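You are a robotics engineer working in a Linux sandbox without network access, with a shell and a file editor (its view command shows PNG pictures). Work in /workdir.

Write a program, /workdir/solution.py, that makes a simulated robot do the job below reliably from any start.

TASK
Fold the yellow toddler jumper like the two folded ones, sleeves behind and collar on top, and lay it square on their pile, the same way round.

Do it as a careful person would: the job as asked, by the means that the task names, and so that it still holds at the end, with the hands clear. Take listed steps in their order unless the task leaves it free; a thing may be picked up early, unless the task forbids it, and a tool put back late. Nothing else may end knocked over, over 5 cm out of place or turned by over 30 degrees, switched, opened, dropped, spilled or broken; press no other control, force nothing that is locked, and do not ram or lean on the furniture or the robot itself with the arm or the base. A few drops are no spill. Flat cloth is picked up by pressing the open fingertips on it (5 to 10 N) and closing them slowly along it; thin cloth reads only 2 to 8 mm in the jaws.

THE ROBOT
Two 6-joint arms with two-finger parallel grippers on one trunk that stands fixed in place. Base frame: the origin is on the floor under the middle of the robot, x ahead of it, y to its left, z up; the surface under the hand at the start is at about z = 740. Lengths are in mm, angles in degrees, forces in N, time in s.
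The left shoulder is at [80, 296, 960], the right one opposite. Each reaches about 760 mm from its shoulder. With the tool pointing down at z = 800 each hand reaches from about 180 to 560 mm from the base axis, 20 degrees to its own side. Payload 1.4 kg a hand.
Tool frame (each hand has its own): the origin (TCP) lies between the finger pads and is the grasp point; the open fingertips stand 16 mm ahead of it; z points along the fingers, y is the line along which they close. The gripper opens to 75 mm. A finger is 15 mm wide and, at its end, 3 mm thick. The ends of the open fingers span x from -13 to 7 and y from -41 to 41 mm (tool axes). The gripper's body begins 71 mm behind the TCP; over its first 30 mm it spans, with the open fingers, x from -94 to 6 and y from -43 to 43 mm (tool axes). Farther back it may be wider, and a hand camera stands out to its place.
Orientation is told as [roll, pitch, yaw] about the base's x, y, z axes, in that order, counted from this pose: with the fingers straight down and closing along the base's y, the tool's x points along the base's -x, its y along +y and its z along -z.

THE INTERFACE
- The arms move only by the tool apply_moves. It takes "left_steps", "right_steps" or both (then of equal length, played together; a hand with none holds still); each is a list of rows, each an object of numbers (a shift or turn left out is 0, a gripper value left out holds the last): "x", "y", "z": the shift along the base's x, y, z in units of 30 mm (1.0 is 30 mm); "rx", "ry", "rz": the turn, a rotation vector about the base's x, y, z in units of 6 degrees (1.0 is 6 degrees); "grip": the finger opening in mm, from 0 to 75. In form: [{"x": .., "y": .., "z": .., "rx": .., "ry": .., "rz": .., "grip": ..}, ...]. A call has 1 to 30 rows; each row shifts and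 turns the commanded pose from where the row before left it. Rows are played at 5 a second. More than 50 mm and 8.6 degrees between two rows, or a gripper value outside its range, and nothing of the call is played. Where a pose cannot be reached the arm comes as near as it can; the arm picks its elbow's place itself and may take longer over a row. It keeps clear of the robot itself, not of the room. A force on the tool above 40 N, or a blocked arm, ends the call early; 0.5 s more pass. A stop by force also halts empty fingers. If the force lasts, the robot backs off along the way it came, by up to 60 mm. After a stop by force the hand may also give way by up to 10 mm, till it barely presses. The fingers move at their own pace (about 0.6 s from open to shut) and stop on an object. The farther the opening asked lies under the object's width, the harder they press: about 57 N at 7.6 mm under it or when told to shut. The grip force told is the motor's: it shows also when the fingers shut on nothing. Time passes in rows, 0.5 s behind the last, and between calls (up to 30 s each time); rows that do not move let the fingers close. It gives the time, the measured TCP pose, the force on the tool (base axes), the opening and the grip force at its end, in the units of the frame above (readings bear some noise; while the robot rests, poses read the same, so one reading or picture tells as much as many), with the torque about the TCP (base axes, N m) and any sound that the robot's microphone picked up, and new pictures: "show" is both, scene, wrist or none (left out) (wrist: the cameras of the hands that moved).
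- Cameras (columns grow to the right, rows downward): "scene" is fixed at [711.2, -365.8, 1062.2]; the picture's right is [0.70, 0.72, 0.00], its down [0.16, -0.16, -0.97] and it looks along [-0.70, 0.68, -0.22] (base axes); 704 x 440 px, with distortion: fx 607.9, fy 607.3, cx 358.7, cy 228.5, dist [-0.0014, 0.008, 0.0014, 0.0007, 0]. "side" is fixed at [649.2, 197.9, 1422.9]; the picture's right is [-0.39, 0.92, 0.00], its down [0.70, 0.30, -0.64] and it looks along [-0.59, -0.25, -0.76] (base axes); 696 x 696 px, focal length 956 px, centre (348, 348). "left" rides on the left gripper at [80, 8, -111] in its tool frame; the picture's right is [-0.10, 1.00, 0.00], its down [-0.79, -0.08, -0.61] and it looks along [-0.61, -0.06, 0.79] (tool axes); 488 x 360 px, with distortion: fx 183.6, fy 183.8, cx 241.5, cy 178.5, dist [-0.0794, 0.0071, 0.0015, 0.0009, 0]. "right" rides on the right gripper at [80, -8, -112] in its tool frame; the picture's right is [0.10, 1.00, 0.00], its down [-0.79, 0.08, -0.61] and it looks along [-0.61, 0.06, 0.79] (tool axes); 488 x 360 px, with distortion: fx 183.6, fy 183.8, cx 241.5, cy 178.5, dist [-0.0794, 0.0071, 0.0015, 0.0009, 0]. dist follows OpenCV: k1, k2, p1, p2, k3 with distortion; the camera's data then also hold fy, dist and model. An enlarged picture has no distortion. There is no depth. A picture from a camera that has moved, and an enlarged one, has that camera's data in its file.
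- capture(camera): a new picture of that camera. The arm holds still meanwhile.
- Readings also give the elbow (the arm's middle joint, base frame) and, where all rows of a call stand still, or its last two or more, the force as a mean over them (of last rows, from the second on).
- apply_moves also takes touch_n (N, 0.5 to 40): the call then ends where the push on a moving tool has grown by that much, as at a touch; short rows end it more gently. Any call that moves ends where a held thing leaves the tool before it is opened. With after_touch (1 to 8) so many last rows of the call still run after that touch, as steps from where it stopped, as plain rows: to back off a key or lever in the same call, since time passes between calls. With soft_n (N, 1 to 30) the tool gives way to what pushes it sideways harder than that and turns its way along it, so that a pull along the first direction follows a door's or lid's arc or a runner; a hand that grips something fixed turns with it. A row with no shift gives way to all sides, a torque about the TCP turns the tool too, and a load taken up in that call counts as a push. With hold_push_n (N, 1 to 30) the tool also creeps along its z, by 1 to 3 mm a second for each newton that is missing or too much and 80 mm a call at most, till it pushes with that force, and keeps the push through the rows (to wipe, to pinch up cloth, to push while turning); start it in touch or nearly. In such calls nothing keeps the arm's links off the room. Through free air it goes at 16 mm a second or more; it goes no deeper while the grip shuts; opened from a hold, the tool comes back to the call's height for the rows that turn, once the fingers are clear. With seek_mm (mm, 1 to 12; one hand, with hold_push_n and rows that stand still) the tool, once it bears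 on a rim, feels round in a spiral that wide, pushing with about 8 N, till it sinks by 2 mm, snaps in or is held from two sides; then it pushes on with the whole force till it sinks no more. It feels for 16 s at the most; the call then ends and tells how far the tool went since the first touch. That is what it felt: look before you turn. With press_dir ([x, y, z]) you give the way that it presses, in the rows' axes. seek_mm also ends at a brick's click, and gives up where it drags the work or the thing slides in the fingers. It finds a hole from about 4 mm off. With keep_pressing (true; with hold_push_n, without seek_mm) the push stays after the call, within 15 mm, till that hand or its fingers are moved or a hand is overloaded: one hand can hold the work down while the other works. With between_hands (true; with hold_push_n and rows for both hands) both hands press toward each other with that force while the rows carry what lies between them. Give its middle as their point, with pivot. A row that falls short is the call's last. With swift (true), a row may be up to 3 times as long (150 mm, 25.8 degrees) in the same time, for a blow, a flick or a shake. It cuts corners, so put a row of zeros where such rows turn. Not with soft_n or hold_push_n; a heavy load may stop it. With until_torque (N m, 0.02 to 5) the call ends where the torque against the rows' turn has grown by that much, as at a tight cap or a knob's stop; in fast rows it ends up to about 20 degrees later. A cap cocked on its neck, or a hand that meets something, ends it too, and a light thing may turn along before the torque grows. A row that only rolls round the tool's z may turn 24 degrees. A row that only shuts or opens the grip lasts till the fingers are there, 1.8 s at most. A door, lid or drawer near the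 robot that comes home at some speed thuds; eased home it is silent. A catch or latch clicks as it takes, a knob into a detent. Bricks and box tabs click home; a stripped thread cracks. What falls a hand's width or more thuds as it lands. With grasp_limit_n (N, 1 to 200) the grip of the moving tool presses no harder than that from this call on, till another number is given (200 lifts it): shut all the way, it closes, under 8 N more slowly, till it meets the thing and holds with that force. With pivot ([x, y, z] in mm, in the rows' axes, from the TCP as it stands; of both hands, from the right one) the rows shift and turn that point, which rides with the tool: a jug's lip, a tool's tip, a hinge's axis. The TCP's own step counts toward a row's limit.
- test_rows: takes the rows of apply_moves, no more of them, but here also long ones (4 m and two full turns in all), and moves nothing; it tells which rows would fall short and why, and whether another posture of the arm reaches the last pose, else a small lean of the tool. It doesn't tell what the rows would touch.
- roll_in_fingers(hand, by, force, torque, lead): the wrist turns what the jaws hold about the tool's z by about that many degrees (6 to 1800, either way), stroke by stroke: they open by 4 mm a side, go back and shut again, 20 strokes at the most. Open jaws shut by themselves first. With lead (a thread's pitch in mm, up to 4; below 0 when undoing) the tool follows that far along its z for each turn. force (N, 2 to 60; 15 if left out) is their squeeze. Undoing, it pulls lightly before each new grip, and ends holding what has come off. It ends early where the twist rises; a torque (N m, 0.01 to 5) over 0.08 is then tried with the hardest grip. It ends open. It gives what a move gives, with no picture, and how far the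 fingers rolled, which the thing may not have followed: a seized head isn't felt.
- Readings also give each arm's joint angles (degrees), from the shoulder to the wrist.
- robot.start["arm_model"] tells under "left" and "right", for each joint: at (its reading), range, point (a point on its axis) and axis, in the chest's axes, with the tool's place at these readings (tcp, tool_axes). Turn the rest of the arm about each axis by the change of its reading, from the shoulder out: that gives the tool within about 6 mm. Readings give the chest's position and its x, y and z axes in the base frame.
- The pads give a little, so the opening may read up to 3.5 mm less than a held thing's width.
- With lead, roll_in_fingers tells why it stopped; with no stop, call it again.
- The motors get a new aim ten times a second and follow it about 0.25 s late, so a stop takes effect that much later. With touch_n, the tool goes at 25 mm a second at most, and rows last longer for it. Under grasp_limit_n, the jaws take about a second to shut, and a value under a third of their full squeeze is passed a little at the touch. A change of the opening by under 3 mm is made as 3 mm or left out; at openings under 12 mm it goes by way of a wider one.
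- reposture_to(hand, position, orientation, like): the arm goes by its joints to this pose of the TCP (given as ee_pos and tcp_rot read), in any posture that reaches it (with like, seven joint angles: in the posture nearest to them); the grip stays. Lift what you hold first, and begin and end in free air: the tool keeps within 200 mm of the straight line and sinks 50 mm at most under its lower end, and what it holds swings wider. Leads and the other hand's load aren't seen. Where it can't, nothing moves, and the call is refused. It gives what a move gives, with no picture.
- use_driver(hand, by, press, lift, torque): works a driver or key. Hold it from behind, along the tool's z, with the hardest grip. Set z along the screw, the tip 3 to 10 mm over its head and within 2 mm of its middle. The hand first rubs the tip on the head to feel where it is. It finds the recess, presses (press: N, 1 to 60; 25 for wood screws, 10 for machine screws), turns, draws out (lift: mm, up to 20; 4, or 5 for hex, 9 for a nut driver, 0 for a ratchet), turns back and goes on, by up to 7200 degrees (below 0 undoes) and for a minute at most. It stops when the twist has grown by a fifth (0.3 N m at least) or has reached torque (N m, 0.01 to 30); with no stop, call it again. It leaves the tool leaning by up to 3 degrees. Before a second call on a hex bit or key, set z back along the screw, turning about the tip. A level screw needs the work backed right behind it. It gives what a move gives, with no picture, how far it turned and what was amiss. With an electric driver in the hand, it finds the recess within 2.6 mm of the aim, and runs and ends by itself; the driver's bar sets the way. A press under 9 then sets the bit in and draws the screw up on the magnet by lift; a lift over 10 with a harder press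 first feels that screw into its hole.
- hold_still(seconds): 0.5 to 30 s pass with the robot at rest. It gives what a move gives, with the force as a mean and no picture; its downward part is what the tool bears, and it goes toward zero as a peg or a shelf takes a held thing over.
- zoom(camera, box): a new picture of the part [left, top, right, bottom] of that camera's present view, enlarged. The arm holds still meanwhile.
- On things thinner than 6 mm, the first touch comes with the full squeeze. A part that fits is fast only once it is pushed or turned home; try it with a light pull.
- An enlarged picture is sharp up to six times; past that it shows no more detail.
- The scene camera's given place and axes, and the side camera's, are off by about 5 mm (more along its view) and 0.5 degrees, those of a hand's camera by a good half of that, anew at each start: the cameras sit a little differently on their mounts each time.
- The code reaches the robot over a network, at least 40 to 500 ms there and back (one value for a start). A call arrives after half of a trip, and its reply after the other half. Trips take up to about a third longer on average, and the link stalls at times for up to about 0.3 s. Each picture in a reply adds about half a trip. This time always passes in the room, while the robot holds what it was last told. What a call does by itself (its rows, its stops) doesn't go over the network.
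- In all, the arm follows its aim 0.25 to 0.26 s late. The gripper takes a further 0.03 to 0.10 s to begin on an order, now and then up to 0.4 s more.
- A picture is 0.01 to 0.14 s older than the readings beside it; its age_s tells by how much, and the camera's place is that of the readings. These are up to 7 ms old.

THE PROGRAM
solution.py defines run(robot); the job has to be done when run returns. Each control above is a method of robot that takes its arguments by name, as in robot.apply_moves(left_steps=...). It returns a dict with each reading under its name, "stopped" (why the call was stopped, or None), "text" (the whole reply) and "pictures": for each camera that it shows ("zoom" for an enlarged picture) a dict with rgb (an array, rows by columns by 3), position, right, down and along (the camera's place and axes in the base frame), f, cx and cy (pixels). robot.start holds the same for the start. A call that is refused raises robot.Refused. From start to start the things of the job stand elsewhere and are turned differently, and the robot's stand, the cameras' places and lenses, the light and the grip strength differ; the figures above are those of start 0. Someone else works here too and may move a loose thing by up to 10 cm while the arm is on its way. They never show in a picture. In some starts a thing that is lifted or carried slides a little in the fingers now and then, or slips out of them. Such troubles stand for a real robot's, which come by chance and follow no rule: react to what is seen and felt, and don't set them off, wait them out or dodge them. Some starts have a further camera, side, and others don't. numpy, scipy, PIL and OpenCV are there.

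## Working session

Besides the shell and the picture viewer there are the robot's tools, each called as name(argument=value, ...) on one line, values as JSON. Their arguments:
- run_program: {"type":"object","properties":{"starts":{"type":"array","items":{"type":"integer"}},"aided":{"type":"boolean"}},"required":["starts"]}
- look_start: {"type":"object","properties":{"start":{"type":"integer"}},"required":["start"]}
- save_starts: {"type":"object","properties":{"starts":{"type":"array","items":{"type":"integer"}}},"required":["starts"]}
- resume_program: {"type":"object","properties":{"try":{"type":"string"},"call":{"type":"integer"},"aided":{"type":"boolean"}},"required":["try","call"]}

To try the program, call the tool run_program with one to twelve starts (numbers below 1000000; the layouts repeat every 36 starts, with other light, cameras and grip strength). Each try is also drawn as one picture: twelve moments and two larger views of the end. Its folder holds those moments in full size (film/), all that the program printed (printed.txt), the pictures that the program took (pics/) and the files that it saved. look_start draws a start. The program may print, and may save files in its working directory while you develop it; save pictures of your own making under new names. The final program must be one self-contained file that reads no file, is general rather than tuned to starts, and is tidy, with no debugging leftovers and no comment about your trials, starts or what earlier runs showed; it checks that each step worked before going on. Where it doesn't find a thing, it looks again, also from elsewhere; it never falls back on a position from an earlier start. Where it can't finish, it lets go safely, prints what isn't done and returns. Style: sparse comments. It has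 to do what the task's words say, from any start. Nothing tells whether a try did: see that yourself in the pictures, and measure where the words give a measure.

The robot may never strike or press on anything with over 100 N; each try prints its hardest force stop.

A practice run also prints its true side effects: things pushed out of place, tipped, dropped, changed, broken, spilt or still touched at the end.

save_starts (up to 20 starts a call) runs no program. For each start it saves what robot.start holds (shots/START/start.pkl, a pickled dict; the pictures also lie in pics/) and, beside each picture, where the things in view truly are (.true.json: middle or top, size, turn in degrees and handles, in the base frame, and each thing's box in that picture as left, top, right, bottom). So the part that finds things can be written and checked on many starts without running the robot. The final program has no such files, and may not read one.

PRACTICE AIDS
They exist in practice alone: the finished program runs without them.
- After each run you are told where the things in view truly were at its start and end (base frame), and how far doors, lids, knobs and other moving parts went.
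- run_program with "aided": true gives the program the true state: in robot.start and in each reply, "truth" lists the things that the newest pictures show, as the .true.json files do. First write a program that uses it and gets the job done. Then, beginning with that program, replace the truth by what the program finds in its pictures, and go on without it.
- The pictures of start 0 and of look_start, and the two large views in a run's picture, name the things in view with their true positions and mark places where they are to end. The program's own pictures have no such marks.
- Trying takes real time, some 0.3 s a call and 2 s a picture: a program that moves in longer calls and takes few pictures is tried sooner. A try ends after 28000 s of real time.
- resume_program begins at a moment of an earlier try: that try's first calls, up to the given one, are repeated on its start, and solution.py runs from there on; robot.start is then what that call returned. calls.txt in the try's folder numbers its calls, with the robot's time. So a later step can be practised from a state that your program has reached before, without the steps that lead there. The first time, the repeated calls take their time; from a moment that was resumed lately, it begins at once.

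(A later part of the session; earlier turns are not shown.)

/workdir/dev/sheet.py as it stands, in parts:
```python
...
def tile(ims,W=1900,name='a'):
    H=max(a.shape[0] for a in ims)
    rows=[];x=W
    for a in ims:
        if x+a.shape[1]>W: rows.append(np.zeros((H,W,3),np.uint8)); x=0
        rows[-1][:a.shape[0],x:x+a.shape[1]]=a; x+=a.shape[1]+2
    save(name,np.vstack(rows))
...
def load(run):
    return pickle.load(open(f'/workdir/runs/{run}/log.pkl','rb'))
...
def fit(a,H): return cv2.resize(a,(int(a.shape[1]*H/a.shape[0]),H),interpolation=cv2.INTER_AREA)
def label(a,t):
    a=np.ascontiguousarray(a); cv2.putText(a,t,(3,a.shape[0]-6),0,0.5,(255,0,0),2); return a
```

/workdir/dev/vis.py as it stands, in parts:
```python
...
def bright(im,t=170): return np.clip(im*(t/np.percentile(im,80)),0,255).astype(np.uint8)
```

View /workdir/v/a.png

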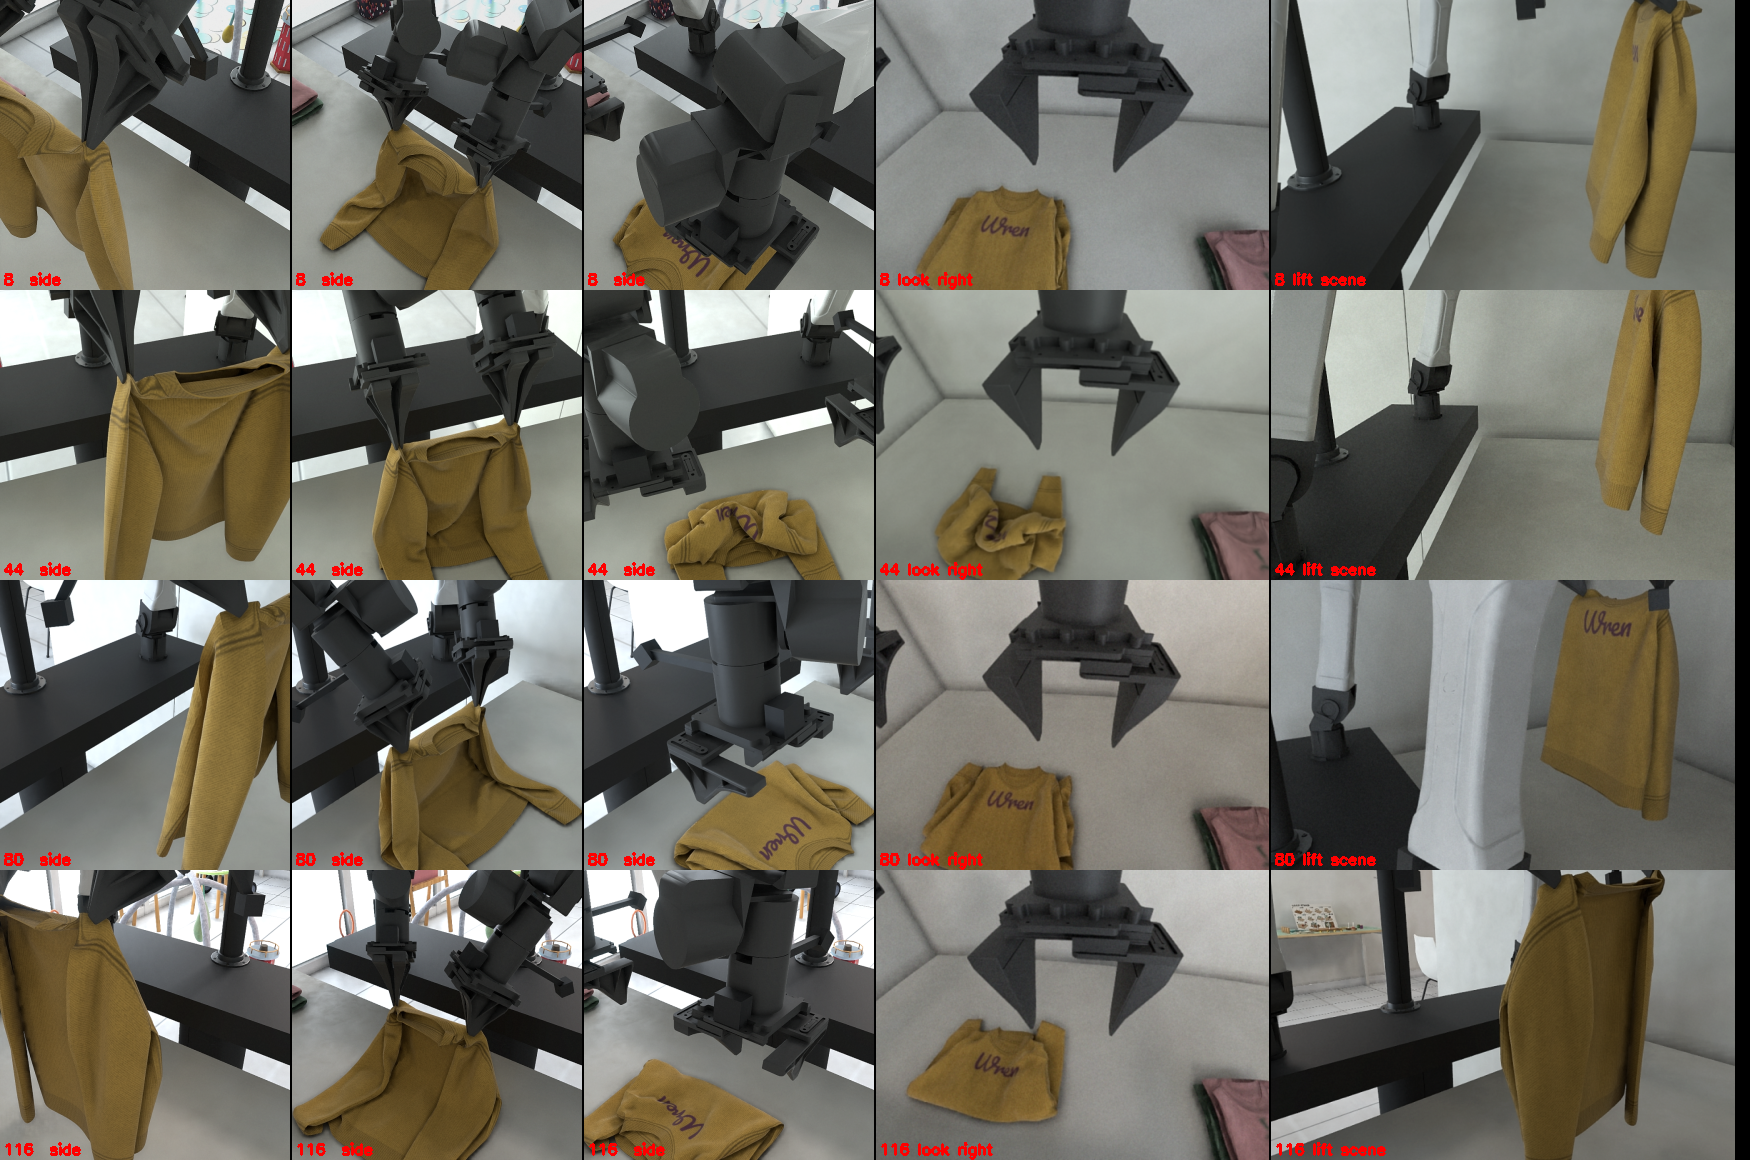

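```bash
cd /workdir/dev; python3 - <<'E'
from sheet import *
ims=[]
for s in range(12):
    st,log=load(f'012_start{s}')
    P=[(t,c,r['pictures'][c]) for t,r,_ in log for c in ('side','scene') if c in r.get('pictures',{}) and t=='turn_over']
    for t,c,p in [q for q in P if q[1]=='scene'][:1]+[q for q in P if q[1]=='side'][:1]:
        ims.append(label(fit(bright(p['rgb'],150),250),f'{s} {c}'))
tile(ims,1980)
E
for s in 0 3 4 8; do grep -A2 "turn_over/pinch" ../runs/012_start$s/log.txt | tail -3 | cut -c1-170; done
```

```text
#11 turn_over/pinch apply_moves t=27.0 real 208 
    l 4 tip [508.8 210.7 758.7] [-2.2, -35.6, -64.6] err [-4.  -1.5 -3.8] F [0.9, 0.0, -1.1] w 2.2 57.1
    r 4 tip [505.7  -9.8 768.3] [7.8, -38.2, 56.8] err [-4.3  1.3 -3.8] F [-0.6, 0.0, 0.5] w 1.9 57.1
#11 turn_over/pinch apply_moves t=29.2 real 236 
    l 4 tip [607.1  77.  760.1] [-0.4, -38.3, -66.7] err [-4.9 -2.4 -5.7] F [-3.9, -0.3, 0.6] w 2.6 59.6
    r 4 tip [ 605.7 -173.7  759.6] [0.5, -39.5, 64.2] err [-3.3  3.6 -6.9] F [-0.1, -0.1, 0.0] w 3.8 8.3
#11 turn_over/pinch apply_moves t=28.9 real 221 
    l 4 tip [594.2 104.6 763.2] [0.6, -39.3, -68.3] err [-4.8 -2.8 -5.9] F [0.9, 0.1, 0.4] w 2.1 54.9
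    r 4 tip [ 581.8 -114.1  760.6] [3.6, -37.7, 58.7] err [-4.2  3.8 -4.1] F [0.6, 0.6, -0.2] w 4.0 10.4
#11 turn_over/pinch apply_moves t=24.9 real 150 
    l 4 tip [562.7 109.3 767.5] [1.3, -38.0, -66.5] err [-4.6 -2.7 -4.7] F [-1.6, 0.5, 0.7] w 1.8 55.0
    r 4 tip [ 561.7 -112.   763.5] [0.0, -37.7, 65.0] err [-4.8  1.1 -5.2] F [-2.0, 0.1, -0.7] w 2.2 54.7
```

View /workdir/v/a.png

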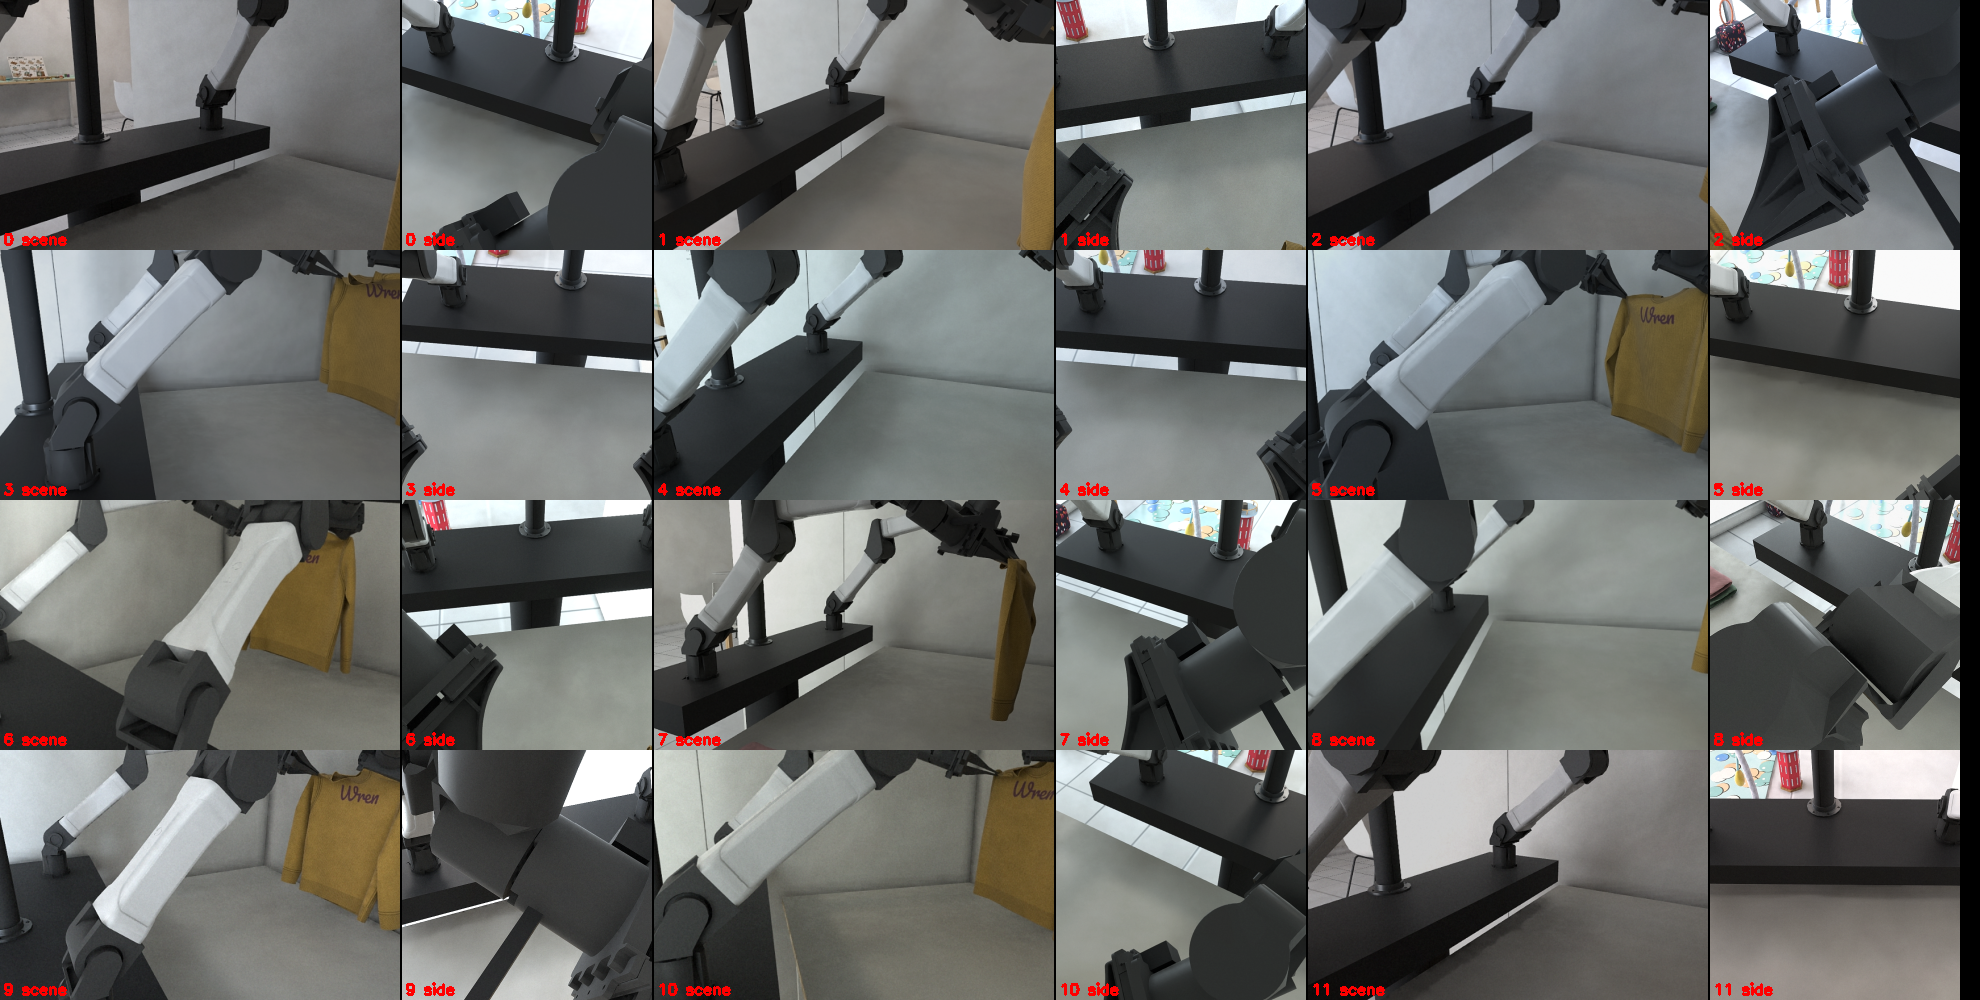

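```bash
cd /workdir/dev; wc -l *.py; cat core_arm.py core_eye.py
```

```text
    27 cal4.py
    15 cal5.py
    72 cal6.py
    79 calib2.py
    64 calib3.py
    14 calib_an.py
   122 core_arm.py
   154 core_eye.py
   119 core_rig.py
    51 design.py
    31 devproxy.py
    60 devwrap.py
    12 dry.py
    18 e1.py
    27 e2.py
    24 e3.py
    20 e4.py
    27 e5.py
   139 e6.py
   116 e7.py
    33 ecommon.py
    71 fake.py
   227 job.py
    59 kin.py
   125 lib0.py
    74 lib1.py
    17 look.py
    83 old_core_rig.py
    35 sheet.py
    17 t1.py
    17 t2.py
     8 t3.py
    21 t4.py
    15 t5.py
    19 t6.py
    30 t7.py
    11 t8.py
    27 tops.py
    50 tv.py
     7 vary.py
    27 vis.py
  2164 total
from contextlib import suppress

import numpy as np
import cv2
from scipy import ndimage
from scipy.optimize import least_squares
from scipy.spatial import cKDTree
from scipy.spatial.transform import Rotation

SIDE = {'left': 1, 'right': -1}
X, Y, Z = np.eye(3)
TIP = np.array([-3.0, 0.0, 16.0])                      # middle of the fingertips, tool frame
STIFFNESS = np.array([80, 80, 80, 10, 10, 10]) * 1e3   # joints, N mm per radian


def vec(*a):
    return np.array(a, float)


def unit(v):
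    return v / np.linalg.norm(v)


def expm(v):
    return cv2.Rodrigues(np.asarray(v, float))[0]


def logm(R):
    return Rotation.from_matrix(R).as_rotvec()


def turn(axis, degrees):
    return expm(np.radians(degrees) * unit(np.asarray(axis, float)))


def rpy(roll, pitch, yaw):
    return turn(Z, yaw) @ turn(Y, pitch) @ turn(X, roll) @ np.diag([-1.0, 1.0, -1.0])


class Arm:
    """Kinematics of one arm. A pose is (place of the fingertips, tool axes)."""
    JOINTS = [0, 1, 3, 4, 5, 6]

    def __init__(self, model, chest):
        pick = lambda key: np.array(model[key], float)[self.JOINTS]
        self.q0, self.limits = np.radians(pick('at')), np.radians(pick('range'))
        self.points = pick('point') + chest
        self.axes = np.array([unit(a) for a in pick('axis')])
        u, _, v = np.linalg.svd(np.array(model['tool_axes']).T)
        self.R0 = u @ v
        self.tip0 = np.array(model['tcp']) + chest + self.R0 @ TIP
        base, shoulder, elbow, bend, swing, roll = self.points
        wrist = roll + self.axes[5] * ((swing - roll) @ self.axes[5])
        self.wrist = self.R0.T @ (wrist - self.tip0)
        self.shoulder = complex(np.hypot(*(shoulder - base)[:2]), (shoulder - base)[2])
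        self.links = np.linalg.norm([elbow - shoulder, bend - elbow, wrist - bend], axis=1)
        self.errors = np.zeros(12)    # of the joints, of the camera's place and of its axes
        self.angles0 = self.angles(self.tip0, self.R0)
        self.signs = np.sign(self.angles(*self.forward(self.q0 + 0.01)[:2]) - self.angles0)

    def forward(self, q):
        """Pose at these joint angles, with each joint's place and axis."""
        R, t, points, axes = np.eye(3), np.zeros(3), [], []
        for p, a, dq in zip(self.points, self.axes, q - self.q0):
            points.append(R @ p + t)
            axes.append(R @ a)
            E = expm(a * dq)
            R, t = R @ E, R @ (p - E @ p) + t
        return R @ self.tip0 + t, R @ self.R0, np.array(points), np.array(axes)

    def angles(self, tip, R):
        d = tip + R @ self.wrist - self.points[0]
        out = unit(vec(d[0], d[1], 0))
        rise = np.arctan2(R[2, 2], R[:, 2] @ out)
        a, b, c = self.links
        span = complex(d @ out, d[2]) - c * np.exp(1j * rise) - self.shoulder
        cos = (abs(span) ** 2 - a * a - b * b) / (2 * a * b)
        if abs(cos) > 1:
            return None
        elbow = np.arccos(cos)
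        upper = np.angle(span) + np.arctan2(b * np.sin(elbow), a + b * cos)
        normal = np.cos(rise) * Z - np.sin(rise) * out
        return vec(np.arctan2(d[1], d[0]), upper, elbow, upper - elbow - rise,
                   np.arcsin(R[:, 2] @ vec(-out[1], out[0], 0)), np.arctan2(R[:, 1] @ normal, -R[:, 0] @ normal))

    def inverse(self, tip, R, margin=0.0):
        """Joint angles for a pose, or None if it lies out of reach."""
        angles = self.angles(tip, R)
        if angles is None:
            return None
        q = self.q0 + self.signs * (angles - self.angles0)
        inside = (q > self.limits[:, 0] + margin) & (q < self.limits[:, 1] - margin)
        return q if inside.all() else None

    def reaches(self, tip, R):
        out = unit((tip - self.points[0]) * (1, 1, 0))
        return all(self.inverse(tip + k * out, R, 0.05) is not None for k in (0, 8))

    def leaned(self, tip, R, axis=None):
        """The tool axes nearest to R, leaning away from the arm's base, that reach the tip."""
        if axis is None:
            axis = np.cross((tip - self.points[0]) * (1, 1, 0), Z)
        for degrees in range(80):
            lean = turn(axis, degrees) @ R
            if self.reaches(tip, lean):
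                return lean
        raise Failed('a place is out of reach')

    def asked(self, tip, R):
        """The pose to ask for so that the hand truly comes to the one given."""
        q = self.inverse(tip, R)
        return (tip, R) if q is None else self.forward(q - self.errors[:6])[:2]

    def pressing(self, tip, R, force):
        """The pose to ask for so that the soft joints press with this force at the pose given."""
        q = self.inverse(tip, R)
        _, _, points, axes = self.forward(q)
        return self.forward(q + np.cross(axes, tip - points) @ force / STIFFNESS)[:2]


class Failed(Exception):
    pass


TABLE = 740.0
CELL = 2.0
GRID = np.stack(np.meshgrid(np.arange(90, 820, CELL), np.arange(-820, 600, CELL), indexing='ij'), -1)
GRIPPER = np.array([(245, 141), (230, 141), (179, 224), (177, 245), (122, 259), (122, 312), (162, 337), (162, 360),
                    (323, 360), (338, 300), (338, 237), (303, 237), (295, 214)])    # in the right hand's picture
# Half the outline of the spread jumper: distance from the collar's top, distance from the middle line.
OUTLINE = np.array([(6, 0), (5, 25), (-1, 50), (14, 64), (26, 96), (44, 141), (54, 165), (71, 194), (92, 224),
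                    (109, 244), (132, 266), (170, 304), (199, 330), (227, 356), (255, 380), (290, 351), (258, 296),
                    (202, 210), (164, 150), (250, 151), (309, 140), (336, 135), (373, 132), (374, 0)], float)
RIM = np.vstack([np.linspace(a, b, int(np.linalg.norm(b - a)), endpoint=False) for a, b in zip(OUTLINE, OUTLINE[1:])])
RIM_OUT = np.gradient(RIM, axis=0)[:, ::-1] * (-1, 1)
RIM_OUT /= np.linalg.norm(RIM_OUT, axis=1)[:, None]
RIM_TREE = cKDTree(RIM)
ERROR_SIZES = np.r_[np.radians([0.6, 1.0, 1.2, 1.2, 1.4, 1.2]), [3] * 3, np.radians([0.35] * 3)]


class Lie:
    """A frame on the table: s runs along the heading, w across it to the robot's left."""

    def __init__(self, x, y, heading):
        self.numbers, self.origin = vec(x, y, heading), vec(x, y)
        c, s = np.cos(np.radians(heading)), np.sin(np.radians(heading))
        self.axes = np.array([(c, s), np.sign(c) * vec(-s, c)])
        self.yaw = (heading + 90) % 180 - 90

    def at(self, s, w, height=0.0):
        return np.r_[self.origin + vec(s, w) @ self.axes, TABLE + height]

    def own(self, points):
        return (points[..., :2] - self.origin) @ self.axes.T

    def beyond(self, points):
        """How far points lie outside the outline of a jumper spread out in this frame."""
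        own = self.own(points)
        own[..., 1] = abs(own[..., 1])
        distance, i = RIM_TREE.query(own)
        across = ((own - RIM[i]) * RIM_OUT[i]).sum(-1)
        return np.where(distance < 3, across, distance * np.sign(across))


class View:
    """A hand camera's picture, sorted into the yellow jumper, the pink pile and the rest."""

    def __init__(self, state, hand, arm, white):
        picture = state['pictures'][hand]
        self.arm, self.place = arm, np.array(picture['position'], float)
        u, _, v = np.linalg.svd(np.c_[picture['right'], picture['down'], picture['along']])
        self.axes = u @ v
        self.lens = np.array([[picture['f'], 0, picture['cx']], [0, picture['fy'], picture['cy']], [0, 0, 1]])
        self.dist = np.array(picture['dist'], float)
        _, self.tool, points, axes = arm.forward(np.radians(state[hand + '_joint angles'])[arm.JOINTS])
        self.shifts, self.turns = np.cross(axes, self.place - points).T, axes.T

        rgb = cv2.GaussianBlur(picture['rgb'].astype(np.float32), (0, 0), 0.9)
        corners = GRIPPER if hand == 'right' else GRIPPER * (-1, 1) + (478, 0)
        free = cv2.fillPoly(np.ones(rgb.shape[:2], np.uint8), [corners.astype(np.int32)], 0) > 0
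        if hand not in white:
            colours = rgb[free]
            blue = colours[:, 2] / (colours.sum(1) + 30)
            white[hand] = np.median(colours[blue >= np.median(blue)], axis=0)
        r, g, b = np.moveaxis(rgb / white[hand], -1, 0)
        warm = 0.6 * r + 0.4 * g
        yellow = (warm - b) / (warm + b + 0.08) > 0.19
        pink = ((r - g) / (r + g + 0.08) > 0.06) & ~ndimage.binary_dilation(yellow, iterations=2)
        self.masks = {'jumper': self.solid(yellow & free), 'pile': self.solid(pink & free)}
        self.known = free & (self.masks['jumper'] | self.masks['pile'] | (warm > 0.42))

    @staticmethod
    def solid(mask):
        """The mask without specks and without the holes that a print leaves."""
        for value, size in ((True, 150), (False, 2500)):
            labels, _ = ndimage.label(mask == value)
            mask = mask ^ ((labels > 0) & (np.bincount(labels.ravel())[labels] < size))
        return mask

    def camera(self, errors):
        place = self.place + self.shifts @ errors[:6] + self.tool @ errors[6:9]
        return place, expm(self.turns @ errors[:6] + self.tool @ errors[9:]) @ self.axes

    def edge_rays(self, kind):
        mask = self.masks[kind]
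        outside = ndimage.binary_dilation(~mask & self.known, iterations=2)
        edge = mask & ~ndimage.binary_erosion(mask, border_value=1) & outside
        pixels = np.argwhere(edge)[::4, None, ::-1].astype(float)
        if not len(pixels):
            return np.zeros((0, 3))
        flat = cv2.undistortPointsIter(pixels, self.lens, self.dist, None, None, (3, 30, 1e-6))[:, 0]
        rays = np.c_[flat, np.ones(len(flat))]
        return rays[(rays @ self.axes[2]) / np.linalg.norm(rays, axis=1) < -0.45]

    def on_plane(self, rays, height, errors):
        place, axes = self.camera(errors)
        rays = rays @ axes.T
        return (place + rays * (TABLE + height - place[2]) / rays[:, 2:])[:, :2]

    def sample(self, image, z):
        """The image as seen on the grid at this height, and how steeply each cell is seen."""
        place, axes = self.camera(self.arm.errors)
        rays = np.dstack([GRID - place[:2], np.full(GRID.shape[:2], z - place[2])])
        local = rays @ axes
        flat = local[..., :2] / np.maximum(local[..., 2:], 1)
        r2 = (flat ** 2).sum(-1, keepdims=True)
        pixels = flat * (1 + self.dist[0] * r2 + self.dist[1] * r2 ** 2) * np.diag(self.lens)[:2] + self.lens[:2, 2]
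        seen = cv2.remap(image.astype(np.float32), pixels.astype(np.float32), None, cv2.INTER_LINEAR)
        return seen, (r2[..., 0] < 4) * -rays[..., 2] / np.linalg.norm(rays, axis=-1)


def top_view(views, kind, height):
    """The cells of the grid that the thing covers, each judged mostly by the views from right above it."""
    votes = np.zeros(GRID.shape[:2] + (2,))
    for view in views:
        seen, steep = view.sample(np.dstack([view.masks[kind], view.known]), TABLE + height)
        votes += seen * (steep > 0.3)[..., None] * steep[..., None] ** 10
    labels, count = ndimage.label(ndimage.binary_opening(votes[..., 0] > 0.5 * votes[..., 1] + 1e-9))
    if not count:
        return labels > 0
    return ndimage.binary_fill_holes(labels == 1 + np.bincount(labels.ravel())[1:].argmax())


def rim_of(mask):
    return GRID[mask & ~ndimage.binary_erosion(mask)]


def softened(misses, scale):
    return np.sign(misses) * np.sqrt(np.log1p((misses / scale) ** 2))


def fit_lie(points, lie, scales=(25, 8, 3)):
    for scale in scales:
        lie = Lie(*least_squares(lambda p: softened(Lie(*p).beyond(points), scale), lie.numbers,
                                 x_scale=(1, 1, 0.3), max_nfev=25).x)
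    return lie


def calibrate(views, lie, arms):
    """Finds the arms' and cameras' errors from views of the spread jumper, whose outline is known."""
    rays = [view.edge_rays('jumper') for view in views]

    def misses(p):
        errors = dict(zip(arms, p[3:].reshape(len(arms), -1) * ERROR_SIZES))
        return Lie(*p[:3]).beyond(np.vstack([v.on_plane(r, 2, errors[v.arm]) for v, r in zip(views, rays)]))

    p = np.r_[lie.numbers, np.zeros(12 * len(arms))]
    for scale in (10, 4, 2):
        p = least_squares(lambda p: np.r_[0.5 * softened(misses(p), scale), p[3:]], p, max_nfev=8).x
    for arm, errors in zip(arms, p[3:].reshape(len(arms), -1)):
        arm.errors = errors * ERROR_SIZES
    return Lie(*p[:3]), np.median(abs(misses(p)))


def edge_points(views, kind='jumper', height=2):
    return np.vstack([view.on_plane(view.edge_rays(kind), height, view.arm.errors) for view in views])
```

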